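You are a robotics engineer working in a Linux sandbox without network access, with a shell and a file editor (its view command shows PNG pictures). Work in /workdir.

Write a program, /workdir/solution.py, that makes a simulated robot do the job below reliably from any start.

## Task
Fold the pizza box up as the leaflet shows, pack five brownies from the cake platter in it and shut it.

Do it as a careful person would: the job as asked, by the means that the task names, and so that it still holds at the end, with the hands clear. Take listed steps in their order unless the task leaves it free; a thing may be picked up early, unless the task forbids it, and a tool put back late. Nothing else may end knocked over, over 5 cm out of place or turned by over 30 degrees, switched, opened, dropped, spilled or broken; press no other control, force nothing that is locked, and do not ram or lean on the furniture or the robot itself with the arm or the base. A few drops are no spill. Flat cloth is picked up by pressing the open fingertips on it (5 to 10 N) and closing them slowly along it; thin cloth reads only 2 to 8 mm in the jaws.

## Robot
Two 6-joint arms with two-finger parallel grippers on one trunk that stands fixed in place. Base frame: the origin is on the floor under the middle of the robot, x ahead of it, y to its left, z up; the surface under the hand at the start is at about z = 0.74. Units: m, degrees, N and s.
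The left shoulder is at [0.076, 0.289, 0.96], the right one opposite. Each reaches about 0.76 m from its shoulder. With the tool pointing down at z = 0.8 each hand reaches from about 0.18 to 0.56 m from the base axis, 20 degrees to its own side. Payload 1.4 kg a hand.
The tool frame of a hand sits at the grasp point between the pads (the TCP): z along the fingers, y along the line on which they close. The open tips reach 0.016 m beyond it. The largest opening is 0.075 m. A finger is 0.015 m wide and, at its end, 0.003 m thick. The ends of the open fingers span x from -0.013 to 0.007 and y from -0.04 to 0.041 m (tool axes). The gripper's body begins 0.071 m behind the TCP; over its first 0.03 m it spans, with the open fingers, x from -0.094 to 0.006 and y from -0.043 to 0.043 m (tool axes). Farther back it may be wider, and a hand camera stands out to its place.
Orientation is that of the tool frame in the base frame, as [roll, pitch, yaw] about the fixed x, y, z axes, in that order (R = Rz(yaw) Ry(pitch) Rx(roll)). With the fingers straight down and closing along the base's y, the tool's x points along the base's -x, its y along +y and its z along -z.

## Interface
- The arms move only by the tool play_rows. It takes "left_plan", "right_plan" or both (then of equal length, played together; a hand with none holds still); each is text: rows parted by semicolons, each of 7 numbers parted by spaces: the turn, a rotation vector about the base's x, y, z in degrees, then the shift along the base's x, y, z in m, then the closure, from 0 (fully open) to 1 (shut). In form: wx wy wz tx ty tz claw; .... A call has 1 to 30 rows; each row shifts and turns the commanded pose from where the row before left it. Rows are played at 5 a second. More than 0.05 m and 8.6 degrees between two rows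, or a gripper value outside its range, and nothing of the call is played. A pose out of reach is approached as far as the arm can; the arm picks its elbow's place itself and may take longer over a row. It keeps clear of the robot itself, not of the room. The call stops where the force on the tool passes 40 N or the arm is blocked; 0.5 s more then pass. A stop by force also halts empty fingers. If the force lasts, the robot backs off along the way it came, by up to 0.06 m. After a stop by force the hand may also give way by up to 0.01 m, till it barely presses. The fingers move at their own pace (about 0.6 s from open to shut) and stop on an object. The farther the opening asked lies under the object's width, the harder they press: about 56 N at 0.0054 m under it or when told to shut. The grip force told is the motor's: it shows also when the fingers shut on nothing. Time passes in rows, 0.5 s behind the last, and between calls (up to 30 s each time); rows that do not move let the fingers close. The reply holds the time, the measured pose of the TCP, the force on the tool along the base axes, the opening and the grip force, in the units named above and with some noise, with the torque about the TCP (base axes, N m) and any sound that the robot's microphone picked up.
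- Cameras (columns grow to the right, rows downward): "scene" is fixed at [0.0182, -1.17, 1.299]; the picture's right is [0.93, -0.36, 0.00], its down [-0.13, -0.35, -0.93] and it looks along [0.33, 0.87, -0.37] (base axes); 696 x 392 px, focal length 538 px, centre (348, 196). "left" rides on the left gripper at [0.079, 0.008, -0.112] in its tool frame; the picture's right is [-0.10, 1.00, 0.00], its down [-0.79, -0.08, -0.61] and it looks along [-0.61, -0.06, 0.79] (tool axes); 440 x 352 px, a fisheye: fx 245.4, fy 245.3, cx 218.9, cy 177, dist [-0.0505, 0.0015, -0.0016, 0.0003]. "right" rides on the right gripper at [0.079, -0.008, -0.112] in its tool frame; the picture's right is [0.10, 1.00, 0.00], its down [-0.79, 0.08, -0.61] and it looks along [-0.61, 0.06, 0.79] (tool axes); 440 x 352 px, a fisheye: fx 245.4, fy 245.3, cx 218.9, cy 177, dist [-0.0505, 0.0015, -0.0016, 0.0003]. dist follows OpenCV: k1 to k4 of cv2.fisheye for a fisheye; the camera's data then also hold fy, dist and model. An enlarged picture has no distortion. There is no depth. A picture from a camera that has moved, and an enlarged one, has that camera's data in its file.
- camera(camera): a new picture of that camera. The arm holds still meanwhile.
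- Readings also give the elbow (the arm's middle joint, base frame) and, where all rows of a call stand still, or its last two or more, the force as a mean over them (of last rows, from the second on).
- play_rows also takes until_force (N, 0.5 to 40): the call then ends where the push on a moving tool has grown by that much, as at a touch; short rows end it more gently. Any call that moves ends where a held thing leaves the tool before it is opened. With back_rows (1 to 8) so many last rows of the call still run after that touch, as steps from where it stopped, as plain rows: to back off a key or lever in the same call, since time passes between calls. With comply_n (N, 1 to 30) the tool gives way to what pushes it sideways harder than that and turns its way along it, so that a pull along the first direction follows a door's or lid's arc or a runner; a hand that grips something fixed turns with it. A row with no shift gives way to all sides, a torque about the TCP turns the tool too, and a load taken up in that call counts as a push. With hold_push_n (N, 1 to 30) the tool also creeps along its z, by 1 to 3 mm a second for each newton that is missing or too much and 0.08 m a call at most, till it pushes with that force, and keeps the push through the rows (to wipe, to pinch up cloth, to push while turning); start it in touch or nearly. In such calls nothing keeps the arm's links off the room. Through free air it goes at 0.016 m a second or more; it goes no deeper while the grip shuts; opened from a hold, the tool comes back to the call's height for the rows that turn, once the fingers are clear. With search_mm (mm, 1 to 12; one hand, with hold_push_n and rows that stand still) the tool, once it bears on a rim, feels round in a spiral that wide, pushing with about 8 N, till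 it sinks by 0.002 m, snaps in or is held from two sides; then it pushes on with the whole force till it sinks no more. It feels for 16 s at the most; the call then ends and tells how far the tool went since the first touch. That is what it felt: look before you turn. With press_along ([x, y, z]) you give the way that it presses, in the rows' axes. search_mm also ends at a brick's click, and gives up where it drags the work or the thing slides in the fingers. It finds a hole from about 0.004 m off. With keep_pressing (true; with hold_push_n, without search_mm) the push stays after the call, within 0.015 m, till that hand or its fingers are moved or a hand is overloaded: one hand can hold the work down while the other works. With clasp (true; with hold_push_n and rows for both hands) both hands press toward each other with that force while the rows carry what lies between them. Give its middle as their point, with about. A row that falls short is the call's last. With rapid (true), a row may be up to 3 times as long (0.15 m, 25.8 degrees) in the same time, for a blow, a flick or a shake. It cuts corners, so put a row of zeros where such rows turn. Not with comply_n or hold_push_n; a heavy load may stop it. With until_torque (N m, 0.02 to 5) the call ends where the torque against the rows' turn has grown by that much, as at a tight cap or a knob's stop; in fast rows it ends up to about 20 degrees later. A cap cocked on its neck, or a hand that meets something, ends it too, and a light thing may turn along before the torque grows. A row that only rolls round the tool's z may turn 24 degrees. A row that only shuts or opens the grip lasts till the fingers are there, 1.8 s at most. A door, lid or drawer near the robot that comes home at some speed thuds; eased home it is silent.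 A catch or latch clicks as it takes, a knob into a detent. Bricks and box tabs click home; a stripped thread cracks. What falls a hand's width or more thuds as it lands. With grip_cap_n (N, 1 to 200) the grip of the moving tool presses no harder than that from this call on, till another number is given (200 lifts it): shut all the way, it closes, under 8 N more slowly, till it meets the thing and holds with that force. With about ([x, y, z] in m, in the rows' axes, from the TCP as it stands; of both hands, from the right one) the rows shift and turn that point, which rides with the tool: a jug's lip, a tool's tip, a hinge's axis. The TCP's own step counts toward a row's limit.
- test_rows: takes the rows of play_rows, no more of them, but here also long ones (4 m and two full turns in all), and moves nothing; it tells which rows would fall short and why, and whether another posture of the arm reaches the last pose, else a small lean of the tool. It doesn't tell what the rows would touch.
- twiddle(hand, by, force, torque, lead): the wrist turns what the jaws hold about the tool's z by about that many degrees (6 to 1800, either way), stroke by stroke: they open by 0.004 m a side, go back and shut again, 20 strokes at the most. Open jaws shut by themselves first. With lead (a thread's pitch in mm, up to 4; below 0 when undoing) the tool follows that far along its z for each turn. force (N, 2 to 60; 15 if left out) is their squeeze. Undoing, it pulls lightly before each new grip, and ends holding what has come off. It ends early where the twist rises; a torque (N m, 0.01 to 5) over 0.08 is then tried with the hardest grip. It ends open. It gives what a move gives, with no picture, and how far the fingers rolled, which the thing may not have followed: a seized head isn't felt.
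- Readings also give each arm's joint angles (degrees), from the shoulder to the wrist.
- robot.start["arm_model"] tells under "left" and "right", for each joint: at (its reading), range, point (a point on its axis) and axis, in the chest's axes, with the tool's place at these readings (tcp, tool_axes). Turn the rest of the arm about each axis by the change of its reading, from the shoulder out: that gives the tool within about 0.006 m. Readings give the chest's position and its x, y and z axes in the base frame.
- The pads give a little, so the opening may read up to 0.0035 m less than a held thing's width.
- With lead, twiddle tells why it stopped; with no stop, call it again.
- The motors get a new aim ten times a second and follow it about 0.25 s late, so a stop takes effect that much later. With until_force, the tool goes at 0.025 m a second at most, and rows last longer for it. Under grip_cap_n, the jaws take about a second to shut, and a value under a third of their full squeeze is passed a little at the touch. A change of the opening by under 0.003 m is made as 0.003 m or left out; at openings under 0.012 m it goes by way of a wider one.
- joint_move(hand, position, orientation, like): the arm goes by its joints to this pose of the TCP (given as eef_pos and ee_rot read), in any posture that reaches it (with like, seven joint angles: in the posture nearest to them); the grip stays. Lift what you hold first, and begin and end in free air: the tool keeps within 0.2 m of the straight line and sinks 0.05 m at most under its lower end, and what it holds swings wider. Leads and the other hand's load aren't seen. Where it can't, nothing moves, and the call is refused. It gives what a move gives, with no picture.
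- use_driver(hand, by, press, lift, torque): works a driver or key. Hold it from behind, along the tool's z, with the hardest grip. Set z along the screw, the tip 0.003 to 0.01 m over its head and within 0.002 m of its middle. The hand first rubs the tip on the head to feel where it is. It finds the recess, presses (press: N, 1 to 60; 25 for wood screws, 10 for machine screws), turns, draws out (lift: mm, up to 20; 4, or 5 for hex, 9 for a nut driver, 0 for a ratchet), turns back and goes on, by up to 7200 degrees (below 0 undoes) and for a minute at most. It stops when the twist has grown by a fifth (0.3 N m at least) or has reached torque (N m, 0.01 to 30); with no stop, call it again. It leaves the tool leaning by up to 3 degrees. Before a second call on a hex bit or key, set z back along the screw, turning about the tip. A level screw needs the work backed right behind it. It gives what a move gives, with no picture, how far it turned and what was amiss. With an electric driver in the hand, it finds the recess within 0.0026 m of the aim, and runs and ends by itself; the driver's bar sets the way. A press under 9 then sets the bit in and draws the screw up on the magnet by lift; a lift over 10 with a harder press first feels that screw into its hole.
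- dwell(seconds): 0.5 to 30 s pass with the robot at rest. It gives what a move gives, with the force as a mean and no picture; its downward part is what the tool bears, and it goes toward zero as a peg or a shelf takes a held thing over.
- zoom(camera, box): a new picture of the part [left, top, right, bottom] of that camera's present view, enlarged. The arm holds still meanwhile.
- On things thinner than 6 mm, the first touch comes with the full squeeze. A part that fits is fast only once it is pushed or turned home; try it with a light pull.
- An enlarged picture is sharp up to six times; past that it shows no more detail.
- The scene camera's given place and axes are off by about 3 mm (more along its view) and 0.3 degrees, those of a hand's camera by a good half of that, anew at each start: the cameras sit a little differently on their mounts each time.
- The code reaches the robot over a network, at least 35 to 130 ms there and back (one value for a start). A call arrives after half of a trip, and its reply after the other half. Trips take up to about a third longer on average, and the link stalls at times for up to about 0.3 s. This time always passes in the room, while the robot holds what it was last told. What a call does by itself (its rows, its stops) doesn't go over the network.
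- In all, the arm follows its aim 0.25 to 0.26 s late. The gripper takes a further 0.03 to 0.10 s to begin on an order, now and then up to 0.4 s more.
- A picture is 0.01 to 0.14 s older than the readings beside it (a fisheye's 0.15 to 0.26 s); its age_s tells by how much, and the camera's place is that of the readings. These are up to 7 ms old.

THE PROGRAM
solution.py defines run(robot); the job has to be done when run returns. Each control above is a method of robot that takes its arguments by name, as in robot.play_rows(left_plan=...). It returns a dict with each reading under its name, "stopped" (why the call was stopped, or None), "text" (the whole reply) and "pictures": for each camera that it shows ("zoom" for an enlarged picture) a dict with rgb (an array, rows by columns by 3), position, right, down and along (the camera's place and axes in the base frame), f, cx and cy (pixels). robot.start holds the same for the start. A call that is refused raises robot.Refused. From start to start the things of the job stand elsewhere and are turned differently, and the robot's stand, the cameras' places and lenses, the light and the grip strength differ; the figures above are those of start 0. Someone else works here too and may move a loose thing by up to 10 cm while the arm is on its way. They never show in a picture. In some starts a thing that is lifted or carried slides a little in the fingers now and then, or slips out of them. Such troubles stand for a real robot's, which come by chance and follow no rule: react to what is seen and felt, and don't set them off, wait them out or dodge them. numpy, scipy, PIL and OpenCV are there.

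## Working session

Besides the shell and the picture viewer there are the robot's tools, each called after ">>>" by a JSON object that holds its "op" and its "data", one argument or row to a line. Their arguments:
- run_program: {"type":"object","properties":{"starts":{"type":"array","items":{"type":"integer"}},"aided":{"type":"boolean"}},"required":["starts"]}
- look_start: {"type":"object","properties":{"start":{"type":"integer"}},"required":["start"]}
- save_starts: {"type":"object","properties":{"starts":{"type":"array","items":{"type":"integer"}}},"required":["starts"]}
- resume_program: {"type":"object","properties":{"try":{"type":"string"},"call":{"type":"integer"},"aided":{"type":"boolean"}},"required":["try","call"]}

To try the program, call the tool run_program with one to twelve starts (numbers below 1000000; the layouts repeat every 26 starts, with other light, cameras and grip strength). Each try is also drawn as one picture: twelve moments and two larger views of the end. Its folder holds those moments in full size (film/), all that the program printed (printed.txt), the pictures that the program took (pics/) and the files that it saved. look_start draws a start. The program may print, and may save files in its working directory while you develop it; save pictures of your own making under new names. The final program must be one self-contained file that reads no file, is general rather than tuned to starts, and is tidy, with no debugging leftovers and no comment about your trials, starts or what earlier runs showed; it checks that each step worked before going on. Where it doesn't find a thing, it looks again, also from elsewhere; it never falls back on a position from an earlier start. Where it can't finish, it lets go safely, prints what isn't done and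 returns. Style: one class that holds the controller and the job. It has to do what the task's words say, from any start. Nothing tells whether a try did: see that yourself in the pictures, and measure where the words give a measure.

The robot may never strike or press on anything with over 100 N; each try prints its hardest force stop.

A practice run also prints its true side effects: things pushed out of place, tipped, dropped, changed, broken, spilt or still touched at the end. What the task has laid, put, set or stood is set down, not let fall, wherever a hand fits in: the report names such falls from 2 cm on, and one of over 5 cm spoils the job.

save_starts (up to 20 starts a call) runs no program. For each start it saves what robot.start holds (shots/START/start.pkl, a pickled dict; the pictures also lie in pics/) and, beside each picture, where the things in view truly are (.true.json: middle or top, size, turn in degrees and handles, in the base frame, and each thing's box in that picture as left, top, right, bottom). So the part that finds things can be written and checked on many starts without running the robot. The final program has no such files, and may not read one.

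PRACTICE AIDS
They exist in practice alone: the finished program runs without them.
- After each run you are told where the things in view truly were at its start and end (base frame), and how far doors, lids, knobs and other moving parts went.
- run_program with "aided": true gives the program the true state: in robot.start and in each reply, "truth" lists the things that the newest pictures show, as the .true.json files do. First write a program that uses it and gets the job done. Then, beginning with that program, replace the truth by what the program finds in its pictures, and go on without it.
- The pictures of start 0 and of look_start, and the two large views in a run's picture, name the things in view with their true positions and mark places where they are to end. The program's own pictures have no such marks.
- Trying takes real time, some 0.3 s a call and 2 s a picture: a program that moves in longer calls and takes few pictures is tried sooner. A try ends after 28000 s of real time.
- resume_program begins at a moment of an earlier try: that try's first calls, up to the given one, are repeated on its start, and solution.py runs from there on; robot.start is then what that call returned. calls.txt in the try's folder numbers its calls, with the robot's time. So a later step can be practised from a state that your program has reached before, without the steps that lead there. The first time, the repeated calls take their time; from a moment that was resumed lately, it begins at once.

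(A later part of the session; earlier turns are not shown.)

>>> {"op": "run_program", "data": {
  "starts": [13,18,23,6,21,2],
  "aided": true
}}

```text
start 13: the program ran to its end; ended at 604 s after 337 calls; force stops 0; side effects: none; picture: runs/068_start13/film.png
truly, at the start (base frame, m): pizza box middle [0.476, -0.11, 0.741], turned 174.0 degrees; brownie middle [0.716, -0.172, 0.757], turned -88.0 degrees; pizza box inside top [0.475, -0.112, 0.743], turned 174.0 degrees; brownie middle [0.714, -0.017, 0.757], turned -92.0 degrees; brownie middle [0.715, -0.25, 0.757], turned -87.0 degrees; brownie middle [0.716, 0.06, 0.757], turned -87.0 degrees; brownie middle [0.715, -0.095, 0.757], turned -91.0 degrees; pizza box right back ear middle [0.342, -0.224, 0.741], turned to 0.0 degrees (shut 90.0, open 0.0); pizza box right side middle [0.354, -0.098, 0.741], turned to 0.0 degrees (shut 90.0, open 0.0); pizza box right lid wing middle [0.339, -0.351, 0.741], turned to 0.0 degrees (shut 90.0, open 0.0); pizza box back wall middle [0.463, -0.237, 0.741], turned to -0.0 degrees (shut 90.0, open 0.0); pizza box right front ear middle [0.367, 0.029, 0.741], turned to -0.0 degrees (shut 90.0, open 0.0); pizza box lid middle [0.451, -0.358, 0.741], turned to 0.0 degrees (shut 90.0, open 0.0); pizza box inner wall middle [0.494, 0.074, 0.741], turned to 0.0 degrees (shut 90.0, open 0.0); pizza box wall top middle [0.491, 0.045, 0.741], turned to -0.0 degrees (shut 90.0, open 0.0); pizza box front wall middle [0.488, 0.017, 0.741], turned to -0.0 degrees (shut 90.0, open 0.0)
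truly, at the end (base frame, m): pizza box middle [0.377, -0.004, 0.741], turned -176.0 degrees; brownie middle [0.716, -0.172, 0.757], turned -88.0 degrees; pizza box inside top [0.377, -0.006, 0.743], turned -176.0 degrees; brownie middle [0.714, -0.017, 0.757], turned -92.0 degrees; brownie middle [0.715, -0.25, 0.757], turned -87.0 degrees; brownie middle [0.716, 0.06, 0.757], turned -87.0 degrees; brownie middle [0.715, -0.095, 0.757], turned -91.0 degrees; pizza box inner wall middle [0.369, 0.107, 0.799], turned to 67.8 degrees (shut 90.0, open 0.0); pizza box wall top middle [0.368, 0.129, 0.785], turned to 35.8 degrees (shut 90.0, open 0.0); pizza box front wall middle [0.369, 0.113, 0.762], turned to 51.5 degrees (shut 90.0, open 0.0); pizza box left front ear middle [0.444, 0.106, 0.773], turned to 77.0 degrees (shut 90.0, open 0.0); pizza box right front ear middle [0.295, 0.095, 0.773], turned to 77.0 degrees (shut 90.0, open 0.0); pizza box left side middle [0.48, 0.004, 0.766], turned to 76.5 degrees (shut 90.0, open 0.0); pizza box right side middle [0.275, -0.012, 0.766], turned to 76.5 degrees (shut 90.0, open 0.0); pizza box lid flap middle [0.404, -0.37, 0.742], turned to 0.1 degrees (shut 90.0, open 0.0); pizza box left back ear middle [0.459, -0.098, 0.773], turned to 86.0 degrees (shut 90.0, open 0.0)
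truly, parts that move: pizza box right back ear turns from 90 (shut) to 0 (open) degrees: 0 at the start, -12.9 to 161.4 on the way, 83.1 at the end; pizza box right side turns from 90 (shut) to 0 (open) degrees: 0 at the start, 0 to 143.2 on the way, 76.5 at the end; pizza box right lid wing turns from 90 (shut) to 0 (open) degrees: 0 at the start, 0 to 0 on the way, 0 at the end; pizza box back wall turns from 90 (shut) to 0 (open) degrees: -0 at the start, -2.3 to 1 on the way, 0 at the end; pizza box right front ear turns from 90 (shut) to 0 (open) degrees: -0 at the start, -12.8 to 126.4 on the way, 77 at the end; pizza box lid turns from 90 (shut) to 0 (open) degrees: 0 at the start, -0.1 to 0 on the way, -0 at the end; pizza box inner wall turns from 90 (shut) to 0 (open) degrees: 0 at the start, 0 to 116.9 on the way, 67.8 at the end; pizza box wall top turns from 90 (shut) to 0 (open) degrees: -0 at the start, -0 to 73.6 on the way, 35.8 at the end
stage1 #17 t21; stage2 #193 t315; stage3 #205 t338; stage4 #263 t436; roll #278 t475; roll #325 t580; GIVEUP two rolls failed
MARK end #337 t604 nBE=83 nS=76 nFE=77 IW=68 WT=36 FW=52 fFE=77 fBE=86 fS=76;

start 18: the program ran to its end; ended at 563 s after 290 calls; force stops 0; side effects: none; picture: runs/068_start18/film.png
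truly, at the start (base frame, m): pizza box middle [0.406, 0.026, 0.741], turned 170.0 degrees; brownie middle [0.61, -0.141, 0.757], turned -87.0 degrees; pizza box inside top [0.406, 0.024, 0.743], turned 170.0 degrees; brownie middle [0.61, 0.014, 0.757], turned -91.0 degrees; brownie middle [0.611, 0.169, 0.757], turned -87.0 degrees; brownie middle [0.609, 0.092, 0.757], turned -92.0 degrees; brownie middle [0.611, -0.063, 0.757], turned -88.0 degrees; pizza box right front ear middle [0.307, 0.172, 0.741], turned to -0.0 degrees (shut 90.0, open 0.0); pizza box lid middle [0.364, -0.22, 0.741], turned to 0.0 degrees (shut 90.0, open 0.0); pizza box back wall middle [0.385, -0.1, 0.741], turned to -0.0 degrees (shut 90.0, open 0.0); pizza box right side middle [0.286, 0.046, 0.741], turned to 0.0 degrees (shut 90.0, open 0.0); pizza box front wall middle [0.428, 0.151, 0.741], turned to -0.0 degrees (shut 90.0, open 0.0); pizza box right lid wing middle [0.253, -0.205, 0.741], turned to 0.0 degrees (shut 90.0, open 0.0); pizza box right back ear middle [0.265, -0.079, 0.741], turned to 0.0 degrees (shut 90.0, open 0.0); pizza box wall top middle [0.433, 0.18, 0.741], turned to -0.0 degrees (shut 90.0, open 0.0); pizza box left lid wing middle [0.474, -0.242, 0.741], turned to 0.0 degrees (shut 90.0, open 0.0)
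truly, at the end (base frame, m): pizza box middle [0.375, -0.008, 0.741], turned 177.0 degrees; brownie middle [0.61, -0.141, 0.757], turned -87.0 degrees; pizza box inside top [0.375, -0.01, 0.743], turned 177.0 degrees; brownie middle [0.61, 0.014, 0.757], turned -91.0 degrees; brownie middle [0.612, 0.169, 0.757], turned -87.0 degrees; brownie middle [0.61, 0.092, 0.757], turned -92.0 degrees; brownie middle [0.611, -0.063, 0.757], turned -88.0 degrees; pizza box inner wall middle [0.379, 0.09, 0.796], turned to 85.7 degrees (shut 90.0, open 0.0); pizza box wall top middle [0.381, 0.116, 0.791], turned to 25.5 degrees (shut 90.0, open 0.0); pizza box front wall middle [0.38, 0.105, 0.765], turned to 64.5 degrees (shut 90.0, open 0.0); pizza box right front ear middle [0.309, 0.096, 0.77], turned to 85.3 degrees (shut 90.0, open 0.0); pizza box left front ear middle [0.45, 0.089, 0.77], turned to 86.8 degrees (shut 90.0, open 0.0); pizza box right side middle [0.276, -0.004, 0.767], turned to 83.9 degrees (shut 90.0, open 0.0); pizza box left side middle [0.474, -0.012, 0.767], turned to 83.8 degrees (shut 90.0, open 0.0); pizza box lid flap middle [0.359, -0.374, 0.742], turned to 0.0 degrees (shut 90.0, open 0.0); pizza box right back ear middle [0.3, -0.106, 0.77], turned to 84.2 degrees (shut 90.0, open 0.0)
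truly, parts that move: pizza box right front ear turns from 90 (shut) to 0 (open) degrees: -0 at the start, -13.5 to 157.3 on the way, 85.3 at the end; pizza box lid turns from 90 (shut) to 0 (open) degrees: 0 at the start, 0 to 0 on the way, -0 at the end; pizza box back wall turns from 90 (shut) to 0 (open) degrees: -0 at the start, -0.3 to 2.8 on the way, 0 at the end; pizza box right side turns from 90 (shut) to 0 (open) degrees: 0 at the start, 0 to 144.1 on the way, 83.9 at the end; pizza box front wall turns from 90 (shut) to 0 (open) degrees: -0 at the start, -0.1 to 107.7 on the way, 64.5 at the end; pizza box right lid wing turns from 90 (shut) to 0 (open) degrees: 0 at the start, 0 to 1 on the way, 0.9 at the end; pizza box right back ear turns from 90 (shut) to 0 (open) degrees: 0 at the start, -13.7 to 163.1 on the way, 84.2 at the end; pizza box wall top turns from 90 (shut) to 0 (open) degrees: -0 at the start, -1.4 to 49.3 on the way, 25.5 at the end
stage1 #17 t22; stage2 #157 t276; stage3 #179 t320; stage4 #213 t379; roll #237 t443; roll #279 t539; GIVEUP two rolls failed
MARK end #290 t563 nFE=85 nS=84 FW=64 nBE=84 WT=26 IW=86 fFE=87 fS=84 fBE=86;

start 23: the program ran to its end; ended at 495 s after 251 calls; force stops 0; side effects: none; picture: runs/068_start23/film.png
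truly, at the start (base frame, m): pizza box middle [0.452, 0.036, 0.741], turned 173.0 degrees; brownie middle [0.664, 0.133, 0.757], turned -92.0 degrees; pizza box inside top [0.451, 0.034, 0.743], turned 173.0 degrees; brownie middle [0.665, 0.055, 0.757], turned -91.0 degrees; brownie middle [0.666, -0.022, 0.757], turned -88.0 degrees; brownie middle [0.666, 0.21, 0.757], turned -87.0 degrees; brownie middle [0.665, -0.1, 0.757], turned -87.0 degrees; pizza box right front ear middle [0.345, 0.176, 0.741], turned to -0.0 degrees (shut 90.0, open 0.0); pizza box right back ear middle [0.316, -0.076, 0.741], turned to 0.0 degrees (shut 90.0, open 0.0); pizza box right side middle [0.33, 0.05, 0.741], turned to 0.0 degrees (shut 90.0, open 0.0); pizza box right lid wing middle [0.311, -0.202, 0.741], turned to 0.0 degrees (shut 90.0, open 0.0); pizza box front wall middle [0.466, 0.162, 0.741], turned to -0.0 degrees (shut 90.0, open 0.0); pizza box wall top middle [0.47, 0.191, 0.741], turned to -0.0 degrees (shut 90.0, open 0.0); pizza box inner wall middle [0.473, 0.219, 0.741], turned to 0.0 degrees (shut 90.0, open 0.0); pizza box back wall middle [0.437, -0.091, 0.741], turned to -0.0 degrees (shut 90.0, open 0.0); pizza box lid middle [0.423, -0.212, 0.741], turned to 0.0 degrees (shut 90.0, open 0.0)
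truly, at the end (base frame, m): pizza box middle [0.389, -0.014, 0.741], turned -180.0 degrees; brownie middle [0.664, 0.133, 0.757], turned -92.0 degrees; pizza box inside top [0.389, -0.015, 0.743], turned -180.0 degrees; brownie middle [0.665, 0.055, 0.757], turned -91.0 degrees; brownie middle [0.666, -0.022, 0.757], turned -88.0 degrees; brownie middle [0.666, 0.21, 0.757], turned -87.0 degrees; brownie middle [0.665, -0.1, 0.757], turned -87.0 degrees; pizza box inner wall middle [0.388, 0.118, 0.807], turned to 48.4 degrees (shut 90.0, open 0.0); pizza box wall top middle [0.388, 0.125, 0.781], turned to 18.1 degrees (shut 90.0, open 0.0); pizza box front wall middle [0.388, 0.106, 0.76], turned to 45.2 degrees (shut 90.0, open 0.0); pizza box right front ear middle [0.308, 0.092, 0.776], turned to 72.9 degrees (shut 90.0, open 0.0); pizza box left front ear middle [0.467, 0.096, 0.775], turned to 69.1 degrees (shut 90.0, open 0.0); pizza box right side middle [0.283, -0.015, 0.765], turned to 68.0 degrees (shut 90.0, open 0.0); pizza box left side middle [0.494, -0.013, 0.766], turned to 70.7 degrees (shut 90.0, open 0.0); pizza box lid flap middle [0.392, -0.381, 0.742], turned to 0.0 degrees (shut 90.0, open 0.0); pizza box right back ear middle [0.31, -0.114, 0.776], turned to 86.5 degrees (shut 90.0, open 0.0)
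truly, parts that move: pizza box right front ear turns from 90 (shut) to 0 (open) degrees: -0 at the start, -0.8 to 131 on the way, 72.9 at the end; pizza box right back ear turns from 90 (shut) to 0 (open) degrees: 0 at the start, -1.6 to 167 on the way, 86.5 at the end; pizza box right side turns from 90 (shut) to 0 (open) degrees: 0 at the start, 0 to 133.2 on the way, 68 at the end; pizza box right lid wing turns from 90 (shut) to 0 (open) degrees: 0 at the start, 0 to 0 on the way, 0 at the end; pizza box front wall turns from 90 (shut) to 0 (open) degrees: -0 at the start, -0.1 to 91.8 on the way, 45.2 at the end; pizza box wall top turns from 90 (shut) to 0 (open) degrees: -0 at the start, -1.8 to 86.6 on the way, 18.1 at the end; pizza box inner wall turns from 90 (shut) to 0 (open) degrees: 0 at the start, -1.4 to 113.7 on the way, 48.4 at the end; pizza box back wall turns from 90 (shut) to 0 (open) degrees: -0 at the start, -0.1 to 1.7 on the way, 0.1 at the end
stage1 #17 t24; stage2 #107 t200; stage3 #128 t246; stage4 #177 t333; roll #213 t413; roll #244 t484; GIVEUP two rolls failed
MARK end #251 t495 nFE=73 nBE=86 nS=68 FW=45 WT=18 IW=48 fFE=69 fS=71 fBE=86;

start 6: the program ran to its end; ended at 508 s after 271 calls; force stops 1, the hardest at 40 N; side effects: none; picture: runs/068_start6/film.png
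truly, at the start (base frame, m): pizza box middle [0.28, -0.1, 0.741], turned -169.0 degrees; brownie middle [0.515, -0.095, 0.757], turned -91.0 degrees; pizza box inside top [0.28, -0.102, 0.743], turned -169.0 degrees; brownie middle [0.514, -0.017, 0.757], turned -92.0 degrees; brownie middle [0.516, 0.06, 0.757], turned -87.0 degrees; brownie middle [0.515, -0.25, 0.757], turned -87.0 degrees; brownie middle [0.516, -0.172, 0.757], turned -88.0 degrees; pizza box back wall middle [0.305, -0.225, 0.741], turned to -0.0 degrees (shut 90.0, open 0.0); pizza box lid middle [0.329, -0.344, 0.741], turned to 0.0 degrees (shut 90.0, open 0.0); pizza box right back ear middle [0.185, -0.248, 0.741], turned to 0.0 degrees (shut 90.0, open 0.0); pizza box right lid wing middle [0.219, -0.37, 0.741], turned to 0.0 degrees (shut 90.0, open 0.0); pizza box left back ear middle [0.424, -0.2, 0.741], turned to 0.0 degrees (shut 90.0, open 0.0); pizza box left lid wing middle [0.439, -0.326, 0.741], turned to 0.0 degrees (shut 90.0, open 0.0); pizza box right side middle [0.16, -0.124, 0.741], turned to 0.0 degrees (shut 90.0, open 0.0); pizza box left side middle [0.4, -0.076, 0.741], turned to 0.0 degrees (shut 90.0, open 0.0); pizza box lid flap middle [0.351, -0.46, 0.741], turned to 0.0 degrees (shut 90.0, open 0.0)
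truly, at the end (base frame, m): pizza box middle [0.338, -0.005, 0.741], turned 172.0 degrees; brownie middle [0.515, -0.095, 0.757], turned -91.0 degrees; pizza box inside top [0.338, -0.007, 0.743], turned 172.0 degrees; brownie middle [0.514, -0.017, 0.757], turned -92.0 degrees; brownie middle [0.516, 0.06, 0.757], turned -87.0 degrees; brownie middle [0.515, -0.25, 0.757], turned -87.0 degrees; brownie middle [0.516, -0.172, 0.757], turned -88.0 degrees; pizza box inner wall middle [0.353, 0.102, 0.803], turned to 37.0 degrees (shut 90.0, open 0.0); pizza box wall top middle [0.356, 0.124, 0.786], turned to 56.4 degrees (shut 90.0, open 0.0); pizza box front wall middle [0.354, 0.11, 0.762], turned to 53.8 degrees (shut 90.0, open 0.0); pizza box right front ear middle [0.279, 0.108, 0.773], turned to 77.9 degrees (shut 90.0, open 0.0); pizza box left front ear middle [0.426, 0.088, 0.773], turned to 78.2 degrees (shut 90.0, open 0.0); pizza box right side middle [0.237, 0.008, 0.766], turned to 76.5 degrees (shut 90.0, open 0.0); pizza box left side middle [0.44, -0.019, 0.767], turned to 76.9 degrees (shut 90.0, open 0.0); pizza box lid flap middle [0.289, -0.369, 0.742], turned to 0.1 degrees (shut 90.0, open 0.0); pizza box right back ear middle [0.251, -0.095, 0.773], turned to 84.9 degrees (shut 90.0, open 0.0)
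truly, parts that move: pizza box back wall turns from 90 (shut) to 0 (open) degrees: -0 at the start, -2.4 to 0.8 on the way, 0.1 at the end; pizza box lid turns from 90 (shut) to 0 (open) degrees: 0 at the start, -0.3 to 0.2 on the way, -0 at the end; pizza box right back ear turns from 90 (shut) to 0 (open) degrees: 0 at the start, -2.6 to 164.6 on the way, 84.9 at the end; pizza box right lid wing turns from 90 (shut) to 0 (open) degrees: 0 at the start, 0 to 0.6 on the way, 0.6 at the end; pizza box left back ear turns from 90 (shut) to 0 (open) degrees: 0 at the start, -15.3 to 166.2 on the way, 86.8 at the end; pizza box left lid wing turns from 90 (shut) to 0 (open) degrees: 0 at the start, 0 to 0.9 on the way, 0.8 at the end; pizza box right side turns from 90 (shut) to 0 (open) degrees: 0 at the start, 0 to 143.2 on the way, 76.5 at the end; pizza box left side turns from 90 (shut) to 0 (open) degrees: 0 at the start, 0 to 144.8 on the way, 76.9 at the end
stage1 #17 t23; stage2 #86 t145; stage3 #144 t263; stage4 #220 t392; roll #236 t431; roll #266 t498; GIVEUP two rolls failed
MARK end #271 t508 nBE=85 fBE=87 nS=76 fS=77 FW=54 WT=56 IW=37 fFE=78 nFE=78;

start 21: the program ran to its end; ended at 436 s after 226 calls; force stops 2, the hardest at 40 N; side effects: none; picture: runs/068_start21/film.png
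truly, at the start (base frame, m): pizza box middle [0.449, -0.026, 0.741], turned -179.0 degrees; brownie middle [0.664, -0.017, 0.757], turned -92.0 degrees; pizza box inside top [0.449, -0.028, 0.743], turned -179.0 degrees; brownie middle [0.666, 0.06, 0.757], turned -87.0 degrees; brownie middle [0.665, -0.25, 0.757], turned -87.0 degrees; brownie middle [0.665, -0.095, 0.757], turned -91.0 degrees; brownie middle [0.666, -0.172, 0.757], turned -88.0 degrees; pizza box right back ear middle [0.328, -0.154, 0.741], turned to 0.0 degrees (shut 90.0, open 0.0); pizza box right front ear middle [0.326, 0.1, 0.741], turned to -0.0 degrees (shut 90.0, open 0.0); pizza box right lid wing middle [0.339, -0.28, 0.741], turned to 0.0 degrees (shut 90.0, open 0.0); pizza box right side middle [0.327, -0.028, 0.741], turned to 0.0 degrees (shut 90.0, open 0.0); pizza box back wall middle [0.45, -0.154, 0.741], turned to -0.0 degrees (shut 90.0, open 0.0); pizza box front wall middle [0.448, 0.101, 0.741], turned to -0.0 degrees (shut 90.0, open 0.0); pizza box wall top middle [0.447, 0.13, 0.741], turned to -0.0 degrees (shut 90.0, open 0.0); pizza box lid middle [0.451, -0.276, 0.741], turned to 0.0 degrees (shut 90.0, open 0.0); pizza box inner wall middle [0.447, 0.158, 0.741], turned to 0.0 degrees (shut 90.0, open 0.0)
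truly, at the end (base frame, m): pizza box middle [0.372, 0.014, 0.742], turned -178.0 degrees; brownie middle [0.664, -0.017, 0.757], turned -92.0 degrees; pizza box inside top [0.372, 0.013, 0.743], turned -178.0 degrees; brownie middle [0.666, 0.06, 0.757], turned -87.0 degrees; brownie middle [0.665, -0.25, 0.757], turned -87.0 degrees; brownie middle [0.665, -0.095, 0.757], turned -91.0 degrees; brownie middle [0.666, -0.172, 0.757], turned -88.0 degrees; pizza box inner wall middle [0.367, 0.144, 0.808], turned to 49.7 degrees (shut 90.0, open 0.0); pizza box wall top middle [0.367, 0.152, 0.782], turned to 17.3 degrees (shut 90.0, open 0.0); pizza box front wall middle [0.367, 0.133, 0.76], turned to 46.4 degrees (shut 90.0, open 0.0); pizza box right front ear middle [0.287, 0.12, 0.775], turned to 68.3 degrees (shut 90.0, open 0.0); pizza box left front ear middle [0.448, 0.126, 0.775], turned to 68.3 degrees (shut 90.0, open 0.0); pizza box right side middle [0.266, 0.011, 0.765], turned to 68.6 degrees (shut 90.0, open 0.0); pizza box left side middle [0.477, 0.018, 0.765], turned to 68.6 degrees (shut 90.0, open 0.0); pizza box lid flap middle [0.384, -0.352, 0.742], turned to 0.0 degrees (shut 90.0, open 0.0); pizza box right back ear middle [0.296, -0.09, 0.776], turned to 83.0 degrees (shut 90.0, open 0.0)
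truly, parts that move: pizza box right back ear turns from 90 (shut) to 0 (open) degrees: 0 at the start, -13.9 to 160.8 on the way, 83 at the end; pizza box right front ear turns from 90 (shut) to 0 (open) degrees: -0 at the start, -13.8 to 127.2 on the way, 68.3 at the end; pizza box right lid wing turns from 90 (shut) to 0 (open) degrees: 0 at the start, 0 to 0 on the way, 0 at the end; pizza box right side turns from 90 (shut) to 0 (open) degrees: 0 at the start, 0 to 143.8 on the way, 68.6 at the end; pizza box back wall turns from 90 (shut) to 0 (open) degrees: -0 at the start, -0.1 to 3.6 on the way, 0 at the end; pizza box front wall turns from 90 (shut) to 0 (open) degrees: -0 at the start, -0.1 to 92.5 on the way, 46.4 at the end; pizza box wall top turns from 90 (shut) to 0 (open) degrees: -0 at the start, -2.4 to 78.6 on the way, 17.3 at the end; pizza box lid turns from 90 (shut) to 0 (open) degrees: 0 at the start, -0.1 to 0 on the way, -0 at the end
stage1 #17 t22; stage2 #75 t128; stage3 #138 t250; stage4 #172 t309; roll #191 t358; roll #221 t427; GIVEUP two rolls failed
MARK end #226 t436 nBE=83 nFE=68 nS=69 FW=46 WT=17 IW=50 fFE=68 fS=69 fBE=86;

start 2: the program ran to its end; ended at 483 s after 256 calls; force stops 0; side effects: none; picture: runs/068_start2/film.png
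truly, at the start (base frame, m): pizza box middle [0.351, -0.021, 0.741], turned 173.0 degrees; brownie middle [0.563, -0.164, 0.757], turned -88.0 degrees; pizza box inside top [0.351, -0.023, 0.743], turned 173.0 degrees; brownie middle [0.562, 0.069, 0.757], turned -87.0 degrees; brownie middle [0.562, -0.086, 0.757], turned -91.0 degrees; brownie middle [0.562, -0.241, 0.757], turned -87.0 degrees; brownie middle [0.561, -0.009, 0.757], turned -92.0 degrees; pizza box right front ear middle [0.246, 0.12, 0.741], turned to -0.0 degrees (shut 90.0, open 0.0); pizza box right side middle [0.23, -0.006, 0.741], turned to 0.0 degrees (shut 90.0, open 0.0); pizza box front wall middle [0.367, 0.105, 0.741], turned to -0.0 degrees (shut 90.0, open 0.0); pizza box lid flap middle [0.305, -0.385, 0.741], turned to 0.0 degrees (shut 90.0, open 0.0); pizza box wall top middle [0.371, 0.134, 0.741], turned to -0.0 degrees (shut 90.0, open 0.0); pizza box inner wall middle [0.374, 0.162, 0.741], turned to 0.0 degrees (shut 90.0, open 0.0); pizza box right back ear middle [0.214, -0.132, 0.741], turned to 0.0 degrees (shut 90.0, open 0.0); pizza box back wall middle [0.335, -0.148, 0.741], turned to -0.0 degrees (shut 90.0, open 0.0); pizza box right lid wing middle [0.208, -0.258, 0.741], turned to 0.0 degrees (shut 90.0, open 0.0)
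truly, at the end (base frame, m): pizza box middle [0.367, 0.011, 0.741], turned 179.0 degrees; brownie middle [0.563, -0.164, 0.757], turned -88.0 degrees; pizza box inside top [0.367, 0.009, 0.743], turned 179.0 degrees; brownie middle [0.562, 0.069, 0.757], turned -87.0 degrees; brownie middle [0.562, -0.086, 0.757], turned -91.0 degrees; brownie middle [0.561, -0.009, 0.757], turned -92.0 degrees; pizza box inner wall middle [0.368, 0.135, 0.806], turned to 75.1 degrees (shut 90.0, open 0.0); pizza box wall top middle [0.368, 0.148, 0.783], turned to 2.6 degrees (shut 90.0, open 0.0); pizza box front wall middle [0.368, 0.129, 0.761], turned to 49.2 degrees (shut 90.0, open 0.0); pizza box right front ear middle [0.288, 0.11, 0.777], turned to 90.3 degrees (shut 90.0, open 0.0); pizza box left front ear middle [0.447, 0.108, 0.777], turned to 91.0 degrees (shut 90.0, open 0.0); pizza box right side middle [0.26, 0.012, 0.765], turned to 66.8 degrees (shut 90.0, open 0.0); pizza box left side middle [0.473, 0.01, 0.765], turned to 66.5 degrees (shut 90.0, open 0.0); pizza box lid flap middle [0.363, -0.356, 0.742], turned to 0.0 degrees (shut 90.0, open 0.0); pizza box right back ear middle [0.285, -0.09, 0.776], turned to 82.9 degrees (shut 90.0, open 0.0); pizza box left back ear middle [0.446, -0.09, 0.776], turned to 86.4 degrees (shut 90.0, open 0.0)
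truly, parts that move: pizza box right front ear turns from 90 (shut) to 0 (open) degrees: -0 at the start, -11.4 to 160.3 on the way, 90.3 at the end; pizza box right side turns from 90 (shut) to 0 (open) degrees: 0 at the start, 0 to 142.2 on the way, 66.8 at the end; pizza box front wall turns from 90 (shut) to 0 (open) degrees: -0 at the start, -0.1 to 109.2 on the way, 49.2 at the end; pizza box lid flap turns from 90 (shut) to 0 (open) degrees: 0 at the start, 0 to 0.1 on the way, 0 at the end; pizza box wall top turns from 90 (shut) to 0 (open) degrees: -0 at the start, -3.8 to 25.7 on the way, 2.6 at the end; pizza box inner wall turns from 90 (shut) to 0 (open) degrees: 0 at the start, 0 to 154.4 on the way, 75.1 at the end; pizza box right back ear turns from 90 (shut) to 0 (open) degrees: 0 at the start, -11.3 to 160.6 on the way, 82.9 at the end; pizza box back wall turns from 90 (shut) to 0 (open) degrees: -0 at the start, -2.5 to 3 on the way, 0.1 at the end
stage1 #17 t22; stage2 #92 t149; stage3 #148 t266; stage4 #183 t325; roll #217 t403; roll #249 t472; GIVEUP two rolls failed
MARK end #256 t483 nFE=90 nS=67 FW=49 WT=3 IW=75 nBE=83 fS=66 fFE=91 fBE=86;
```

```bash
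cd /workdir; python3 dev/pst.py 068
```

```text
068/13  D nr@492/-71 z0 w69,44>0 nr@490/-69 z0 w67,42>0 nr@488/-70 z0 w67,44>7 D nr@496/-68 z17 w46,75>7 nr@499/-68 z1 w67,56>24 T fl@383/+68 z-3 w67,45>11 fl@377/+34 z-2 w68,43>16 fl@368/+70 z-3 w60,46>19 T OKt315
068/18  nl@405/+69 z-1 w67,43>0 nl@403/+35 z-1 w66,43>0 nl@401/+34 z-1 w66,42>9 nl@407/+35 z-1 w63,49>23 T fl@370/+69 z-3 w64,42>9 fl@363/+68 z-3 w62,38>10 fl@353/+68 z-3 w62,40>14 fl@342/+68 z-3 w64,47>17 T OKt276
068/2  fr@349/-34 z4 w66,43>18 fr@344/-35 z4 w68,54>31 T nl@365/+71 z2 w67,57>21 T OKt149
068/21  nr@450/-69 z4 w67,53>19 T fl@371/+70 z-2 w64,59>11 T OKt128
068/23  nl@450/+68 z1 w66,41>4 nl@449/+70 z1 w63,45>15 nl@452/+70 z1 w66,53>29 T fr@392/-70 z3 w68,47>9 fr@382/-69 z3 w67,52>20 T OKt200
068/6  fr@280/+2 z1 w66,42>14 fr@268/+1 z1 w64,46>25 T nr@359/+71 z2 w67,56>19 T OKt145
```

```bash
cd /workdir; ls; ls runs 2>/dev/null | tail -8; wc -l src/*.py; cat src/f_wall.py
```

```text
dev
pics
runs
shots
solution.py
src
start0
066_start23
067_start23
068_start13
068_start18
068_start2
068_start21
068_start23
068_start6
   367 src/a_head.py
   265 src/b_see.py
   194 src/c_move.py
   175 src/d_job.py
   212 src/e_two.py
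    84 src/f_wall.py
   200 src/g_lid.py
   167 src/h_pack.py
    91 src/i_shut.py
     4 src/z_run.py
  1759 total

    # ------------------------------------------------------------ the front wall

    def wall_way(self, y, z, lean, width, push=0, lift=0, finger=-1, x=-8):
        """The tip of the inner (-1) or outer (1) finger is at y, z across the front wall. Lengths are in mm."""
        return self.way(vec(x, y, z) / 1000, turn(X, -lean) @ attitude(), width / 1000,
                        TIP + finger * width / 2000 * Y, vec(0, -push, lift))

    def wall_choices(self):
        return [Choice(0, 'left', lambda: self.pinch_phases('inner wall', -0.022, attitude()) + self.roll_phases(), True)]

    def lift_inner_wall(self, least=7):
        """Pinch the inner wall till its edge stays off the table, so that a finger can get under it."""
        for _ in range(6):
            if sum(map(self.angle, WALL)) < least:
                self.expect('wall top', 2, 2)
                if self.pinch(self.arrange([Choice(0, 'left', partial(self.pinch_phases, 'inner wall', -0.022, attitude()))])):
                    self.expect('inner wall', max(self.angle('inner wall'), least), 3)

    def heel_way(self, z, width, press=0, pitch=-27, x=-62):
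        """The jaws are astride of the rolled wall, so slanted that the heel of the gripper's body is over its top."""
        return self.way(vec(x, 98, z) / 1000, attitude(pitch=pitch), width / 1000, force=-press * Z, at=HEEL)

    def roll_phases(self):
        return [[self.wall_way(*step) for step in steps] for steps in (COME, HOOK, DUCK, RAISE, SHIFT, OVER, PRESS, HOLD, EASE, FOLD, DESCEND)
                ] + [[self.heel_way(16, 0, 27)], [self.heel_way(100, 27, pitch=0)]]

    def inner_tip(self):
        """Where the left hand's inner fingertip is in the box frame, in mm."""
        return 1000 * self.in_box('left', TIP - self.width('left') / 2 * Y)[0]

    def stroke(self, steps, step=0.012, still=1, **options):
        self.move({'left': [self.wall_way(*values) for values in steps]}, step, still, **options)

    def roll(self):
        """Roll the front wall over the ears. Tells whether its two layers have met."""
        self.settle({'left': self.arrange([Choice(0, 'left', self.roll_phases, True)]).phases()[0]}, 0.002)
        self.stroke(HOOK, still=0)                         # get under the inner wall and crease it
        self.stroke(DUCK, 0.025, 0)
        self.stroke(RAISE)                                 # get under the front wall and stand it up
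        self.stroke(SHIFT, 0.02, 0)
        self.stroke(OVER, 0.008)                           # lay the inner wall on the ears
        for _ in range(3):
            self.stroke(PRESS, 0.008)                      # pressed down, the ears stand the sides upright
            self.stroke(HOLD)                              # the outer finger pins them there with the front wall
            self.stroke(EASE)                              # relieved, the ears spring back against it
            self.stroke(FOLD)
            if self.inner_tip()[2] < 44:
                break
        self.stroke(DESCEND, 0.008)
        self.move({'left': [self.wall_way(80, 22, 2, 22, -1, -6), self.wall_way(92, 22, 2, 12, -2, -8)._replace(width=0)]},
                  step=0.008, still=4, grip_cap_n=20)
        if 0.012 < self.width('left') < 0.022:
            self.move({'left': [self.aim['left']]}, still=4, grip_cap_n=35)
        return self.width('left') < 0.016

    def lock(self):
        """With the jaws round the rolled wall, press its top down till the tabs click into their slots."""
        heel = self.heel_way
        self.move({'left': [heel(22, 13, pitch=0, x=-8), heel(30, 13, pitch=-14), heel(30, 13), heel(18, 13)]}, step=0.012, still=1)
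        for press in (22, 27, 32):
            if self.clicks < 2:
                self.move({'left': [heel(16, 0, press)]}, step=0.012, still=5, grip_cap_n=8)
        self.move({'left': [heel(16, 16, 29)] * (self.clicks >= 2) or [heel(20, 16)]}, step=0.012, still=5, grip_cap_n=200)
        self.move({'left': [heel(26, 27), heel(40, 27, pitch=-14)]}, step=0.02)

    def holds_wall(self):
        return 0.0065 < self.width('left') < 0.0102

    def fold_front_wall(self):
        self.clicks = 0
        for attempt in range(5):
            self.lift_inner_wall(7 + 5 * attempt)
            if self.roll():
                self.lock()
            self.settle({'left': [self.aim['left']._replace(width=0.027, wrench=np.zeros(6)), self.heel_way(100, 27, pitch=0, x=-30)]},
                        0.03, grip_cap_n=200)
            self.disturb(0.003, 1)
            if self.clicks >= 2:
                for hinge in SIDES + EARS[2:] + WALL:
                    self.expect(hinge, 89.5, 2)
                return
            self.inspect(dict(zip(WALL, ((45, 14), (40, 10), (30, 22)))))
        raise GiveUp('the front wall does not lock')
```

```bash
cd /workdir; cat src/e_two.py
```

```text
    # ------------------------------------------------------------ lifting a panel off the table

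    def pinch_way(self, hinge, along, tool, lean=0.0, width=OPEN, press=0, up=0.0, squeeze=0.0):
        """The jaws are astride of a panel that lies nearly flat, with the inner fingertip on the panel's parent."""
        panel, inset = PANELS[hinge], OPEN - 0.005 - BREADTH[hinge] * cos(self.angle(hinge))
        spot = panel.hinge + along * np.abs(cross(panel.outward, Z)) - inset * panel.outward + (CARD + up) * Z
        return self.way(spot, turn(cross(panel.outward, Z), lean) @ tool, width - squeeze,
                        TIP - np.sign(tool[:, 1] @ panel.outward) * (width / 2 + 0.001) * Y,
                        -press * (Z + 0.1 * (lean > 3) * panel.outward))

    def pinch_phases(self, hinge, along, tool):
        """Waypoints to come over a flat panel, to press beside its crease, and to come away after leaning over."""
        at = partial(self.pinch_way, hinge, along, tool)
        return [[at(up=0.085), at(up=0.012)], [at(up=up) for up in (0.008, 0.004, 0)] + [at(press=press) for press in (4, 9, 14)],
                [at(35, 0.07, 7)], [at(35, press=3), at(35, up=0.006), at(17, up=0.03), at(up=0.085)]]

    def pinch(self, choice):
        """Lift a panel's edge: catch it with the outer fingertip, and lean the hand over on the inner one.
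        Tells whether the edge stayed in the jaws."""
        hand, (above, down, ease, away), (hinge, _, tool) = choice.hand, choice.phases(), choice.phases.args
        at, rest, breadth = partial(self.pinch_way, *choice.phases.args), self.angle(hinge), BREADTH[hinge]
        catch, hold = (6, 3.2) if hinge in WALL else (14, 14)             # a light grip bends the wall's top
        press, crease = 22, cross(PANELS[hinge].outward, Z)
        self.settle({hand: above[1:]}, 0.0025)
        self.move({hand: down}, still=1)
        tilt = -2.2 - np.degrees(self.in_box(hand, TIP)[1][2, 1]) * np.sign(tool[:, 1] @ PANELS[hinge].outward)
        self.move({hand: [at(tilt / 2, press=14), at(tilt, press=15), at(tilt, press=19), at(tilt, press=press)]})
        for _ in range(4):                                 # tilt on till the outer finger, too, bears on the table
            if self.reading[hand + '_ft_torque'] @ self.box_frame()[1] @ crease < -0.02 * self.reading[hand + '_contact_force'][2]:
                tilt -= 1.1
                self.move({hand: [at(tilt, press=press)]})
        self.move({hand: [at(tilt, OPEN - 0.005, press, squeeze=0.013)]}, still=2, grip_cap_n=catch)
        inset, share = self.width(hand) - breadth * cos(rest), np.linspace(0, 1, 10)[1:]
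        height = np.minimum(breadth * sin(rest) + inset * sin(35 * share), 0.8 * breadth)
        widths = inset * cos(35 * share) + np.sqrt(breadth ** 2 - height ** 2)
        asked = widths - 0.008 - (0.004 if hinge in WALL else 0.012) * share
        self.move({hand: [at(lean, width, press, squeeze=width - goal) for lean, width, goal in zip(35 * share, widths, asked)]},
                  step=0.05, grip_cap_n=hold)
        held = self.width(hand) > asked[-1] + 0.005
        self.settle({hand: ease + away}, 0.03, grip_cap_n=200)
        self.disturb(0.004, 1.5)
        self.expect(hinge, *((max(rest + 3, 19 if hinge in SIDES else 10), 3) if held else (max(rest, 7), 4.9)))
        self.look(hand)
        return held

    # ------------------------------------------------------------ the sides

    @staticmethod
    def side_choices(phases, side, pitches=(0, 12, 25)):
        """Ways to work on a side: with either hand, somewhere along it, the tool leaning toward the hand's own side."""
        return [Choice(15 * abs(along) + 0.08 * pitch + (yaw == 90 * SIDE[hand]), hand,
                       partial(phases, side, along, turn(X, -SIDE[hand] * pitch) @ attitude(yaw)))
                for hand, along, yaw, pitch in product(HANDS, (0, 0.035, -0.035, 0.07, -0.07), (90, -90), pitches)]

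    def side_way(self, side, along, tool, angle, depth, moment=0, press=2):
        """The shut jaws hold a side at an angle, their tips so far from its crease."""
        panel = PANELS[side]
        swing = turn(cross(panel.outward, Z), angle - 90)
        way = self.way(panel.hinge + along * Y + CARD / 2 * Z + depth * swing[:, 2], swing @ tool, 0, force=-press * Z)
        return way._replace(wrench=way.wrench + np.r_[NONE, moment * self.box_frame()[1] @ cross(panel.outward, Z)])

    def grip_phases(self, side, along, tool):
        """Waypoints to come astride of a side whose edge is off the table, and to shut the jaws, which stands it up."""
        panel, rest = PANELS[side], self.angle(side)
        edge, height = BREADTH[side] * cos(rest) + 0.01, np.clip(BREADTH[side] * sin(rest) - 0.019, 0.004, 0.02)

        bear = np.interp(rest, (30, 60), (6, 0))

        def at(share, up=0.0, press=0):
            width = share * min(edge + 0.02, OPEN)
            return self.way(panel.hinge + along * Y + (0.003 + share * (edge - 0.003)) * panel.outward + (height + up) * Z,
                            turn(cross(Z, panel.outward), 4 * share) @ tool, width,
                            TIP + np.sign(tool[:, 1] @ panel.outward) * width / 2 * Y, -press * Z)

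        return [[at(1, 0.09), at(1, 0.04), at(1)], [at(share, press=bear) for share in np.linspace(7 / 8, 0, 8)]
                + [self.side_way(side, along, tool, 90, height + 0.004, press=bear)]]

    def twist_side_phases(self, side, along, tool, depth=0.02):
        """Waypoints to turn a gripped side over till its ears meet the floor, and to stand it up again."""
        at = partial(self.side_way, side, along, tool, depth=depth)
        return [[at(angle, moment=np.interp(angle, (90, 125, 150), (0.1, 0.25, 0.5))) for angle in np.linspace(90, 150, 7)],
                [at(angle) for angle in (130, 110, 90)]]

    def grip_side(self, choice):
        """Take hold of a side and tell whether that worked."""
        hand, (above, shut) = choice.hand, choice.phases()
        self.settle({hand: above[1:2]}, 0.003)
        self.move({hand: above[2:]}, step=0.02, still=1)
        self.move({hand: shut[:-1]}, grip_cap_n=30)
        self.move({hand: shut[-1:]}, still=2, grip_cap_n=200)
        self.disturb(0.006, 2)
        if self.layers(hand) == 1:
            self.aim[hand] = self.side_way(*choice.phases.args, 90, self.depth(hand))._replace(wrench=shut[-1].wrench)
            self.move({hand: [self.side_way(*choice.phases.args, 90, self.depth(hand))]})
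            return True
        self.release(hand)
        self.expect(choice.phases.args[0], self.angle(choice.phases.args[0]) + 10, 12)
        return False

    def depth(self, hand):
        """How far the fingertips are over the crease of the upright side that they grip."""
        return self.in_box(hand, TIP)[0][2] - CARD / 2

    def layers(self, hand):
        """How many layers of card a hand's shut jaws hold."""
        return np.searchsorted([0.001, 0.0036, 0.009], self.width(hand))

    def twist_side(self, side, then):
        """Grip a side, turn it over so far that it springs back upright, and leave the box ready for what comes then."""
        places, effort = self.places()
        grips = [grip for grip in self.side_choices(self.grip_phases, side) if self.plan([grip])[0] > -8] or self.side_choices(self.grip_phases, side)
        twists = [grip._replace(phases=partial(self.twist_side_phases, *grip.phases.args)) for grip in grips]
        twist = self.plan(twists, places, effort)[1]
        grip = self.arrange([grips[twists.index(twist)]._replace(cost=-8)])
        if self.grip_side(grip):
            depth = self.depth(grip.hand)
            self.take_along(grip.hand, [twist])
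            over, back = twist.phases(depth=depth)
            self.move({grip.hand: over}, still=3)
            self.move({grip.hand: back}, still=1)
            self.expect(side, 80, 4)
            if self.layers(grip.hand) == 1:
                self.take_along(grip.hand, then)
            else:
                self.expect(side, 65, 18)
            self.release(grip.hand)
            for ear in EARS:
                if PANELS[ear].parent == side:
                    self.expect(ear, -5, 4)
        self.look(grip.hand)

    def fold_sides(self):
        """The side comes first whose edge is best within reach, and that lets the other one be brought there."""
        sides = SIDES[::1 if self.table_edge < 0.205 else -1]
        pinches = [self.side_choices(self.pinch_phases, side, (0,)) for side in sides]
        for side, choices, then in zip(sides, pinches, (pinches[1], self.wall_choices())):
            for _ in range(12):
                if self.angle(side) < 16:
                    self.pinch(self.arrange(choices))
                elif self.angle(side) < 71:
                    self.twist_side(side, then)
            if self.angle(side) < 66:
                raise GiveUp('the %s does not stay up' % side)

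    # ------------------------------------------------------------ the ears

    def posed(self, name, angles):
        """Rotation and shift that take a panel from the flat blank into the box frame, with some hinges at these angles."""
        folds = self.state[FOLDS].copy()
        folds[[HINGES.index(hinge) for hinge in angles]] = np.radians(list(angles.values()))
        return (part[NAMES.index(name)] for part in fold_blank(folds))

    def behind(self, ear, angle, tool, lever, off, push):
        """The waypoint at which the shut fingers touch the back of an ear, so far from its crease."""
        panel, (rotation, shift) = PANELS[ear], self.posed(ear, {ear: angle})
        tip, back = rotation @ (panel.hinge + lever * panel.outward) + shift, -rotation[:, 2]
        tip[2] = max(tip[2] + np.interp(angle, (-10, 30), (0.008, 0)), 0.02)
        normals, distances = finger_faces(0)
        edge = (RIM_POINT[RIM_PANEL == NAMES.index(ear)] @ rotation.T + shift - tip) @ tool + TIP
        rates = normals @ (back @ tool)
        crossings = (edge @ normals.T - distances) / np.where(np.abs(rates) < 1e-6, 1e-6, rates)
        enter, leave = np.where(rates > -1e-6, crossings, -1).max(1), np.where(rates > -1e-6, 1, crossings).min(1)
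        clear = max([np.abs(back @ tool) @ vec(0.008, 0.003, 0), *leave[leave > enter]])
        return self.way(tip + (clear + CARD / 2 + off) * back, tool, 0, force=-push * back)

    def ear_phases(self, ear, pitch):
        """Waypoints to come down behind an ear, to push it right over, and to let it spring back."""
        start, sense, end = self.angle(ear), np.sign(PANELS[ear].hinge[:2]).prod(), EAR_PUSH[ear.split()[1]]

        def at(angle, off=0.0, push=0.0):
            yaw = np.interp(angle, (-25, 5, 30, 150), (0, -25, -25, 5) if 'near' in ear else (0, 0, 0, 25))
            lever = min(np.interp(angle, (70, 130), (0.054, 0.049)), np.interp(angle - start, (-4, 0, 25), (0.026, 0.042, 0.054)))
            return self.behind(ear, angle, turn(Y, -pitch) @ attitude(sense * yaw), lever, off, push)

        down = at(start - np.clip(2 * self.doubt(ear), 4, 20), 0.009)
        return [[lifted(down, 0.08), lifted(down, 0.04), down],
                [at(angle, push=np.interp(angle - start, (0, 30, 190), (0.3, 0.9, 1.9))) for angle in np.linspace(start, end, end // 12)],
                [at(0.85 * end, 0.003), at(0.7 * end, 0.006), at(0.58 * end, 0.009), lifted(at(0.58 * end, 0.009), 0.08)]]

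    def fold_ear(self, ear):
        """Push an ear in with one hand, while the other holds the box down."""
        hand = 'left' if 'front' in ear else 'right'
        if hand in self.bracing:
            self.let_go()
        choices = [Choice(0.15 * pitch, hand, partial(self.ear_phases, ear, pitch), True) for pitch in (0, 12, 24)]
        above, over, back = self.arrange(choices).phases()
        self.settle({hand: above[1:2]}, 0.004)
        self.move({hand: above[2:] + over}, step=0.025, still=2)
        self.settle({hand: back}, 0.03)
        self.disturb(0.003, 1)
        self.expect(PANELS[ear].parent, self.angle(PANELS[ear].parent) + 2, 4.5)
        self.expect(ear, EAR_PUSH[ear.split()[1]] / 2, 22)
        self.look(hand)

    def fold_ears(self):
        for ear in EARS * 3:
            if self.angle(ear) < 0.4 * EAR_PUSH[ear.split()[1]]:
                self.fold_ear(ear)
        if min(map(self.angle, EARS)) < 45:
            raise GiveUp('an ear does not stay folded in')

    def inspect(self, guesses):
        """Look at the whole box from above, and measure the hinges that have a guess (angle, spread) anew."""
        self.let_go()
        self.glide('left', self.way(vec(0, 0.13, 0.15), attitude(-80), OPEN))
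        for hinge, guess in guesses.items():
            self.expect(hinge, *guess)
        self.look('left')
        for hinge in guesses:
            if self.doubt(hinge) > 5:
                self.expect(hinge, self.angle(hinge), 4.5)
```

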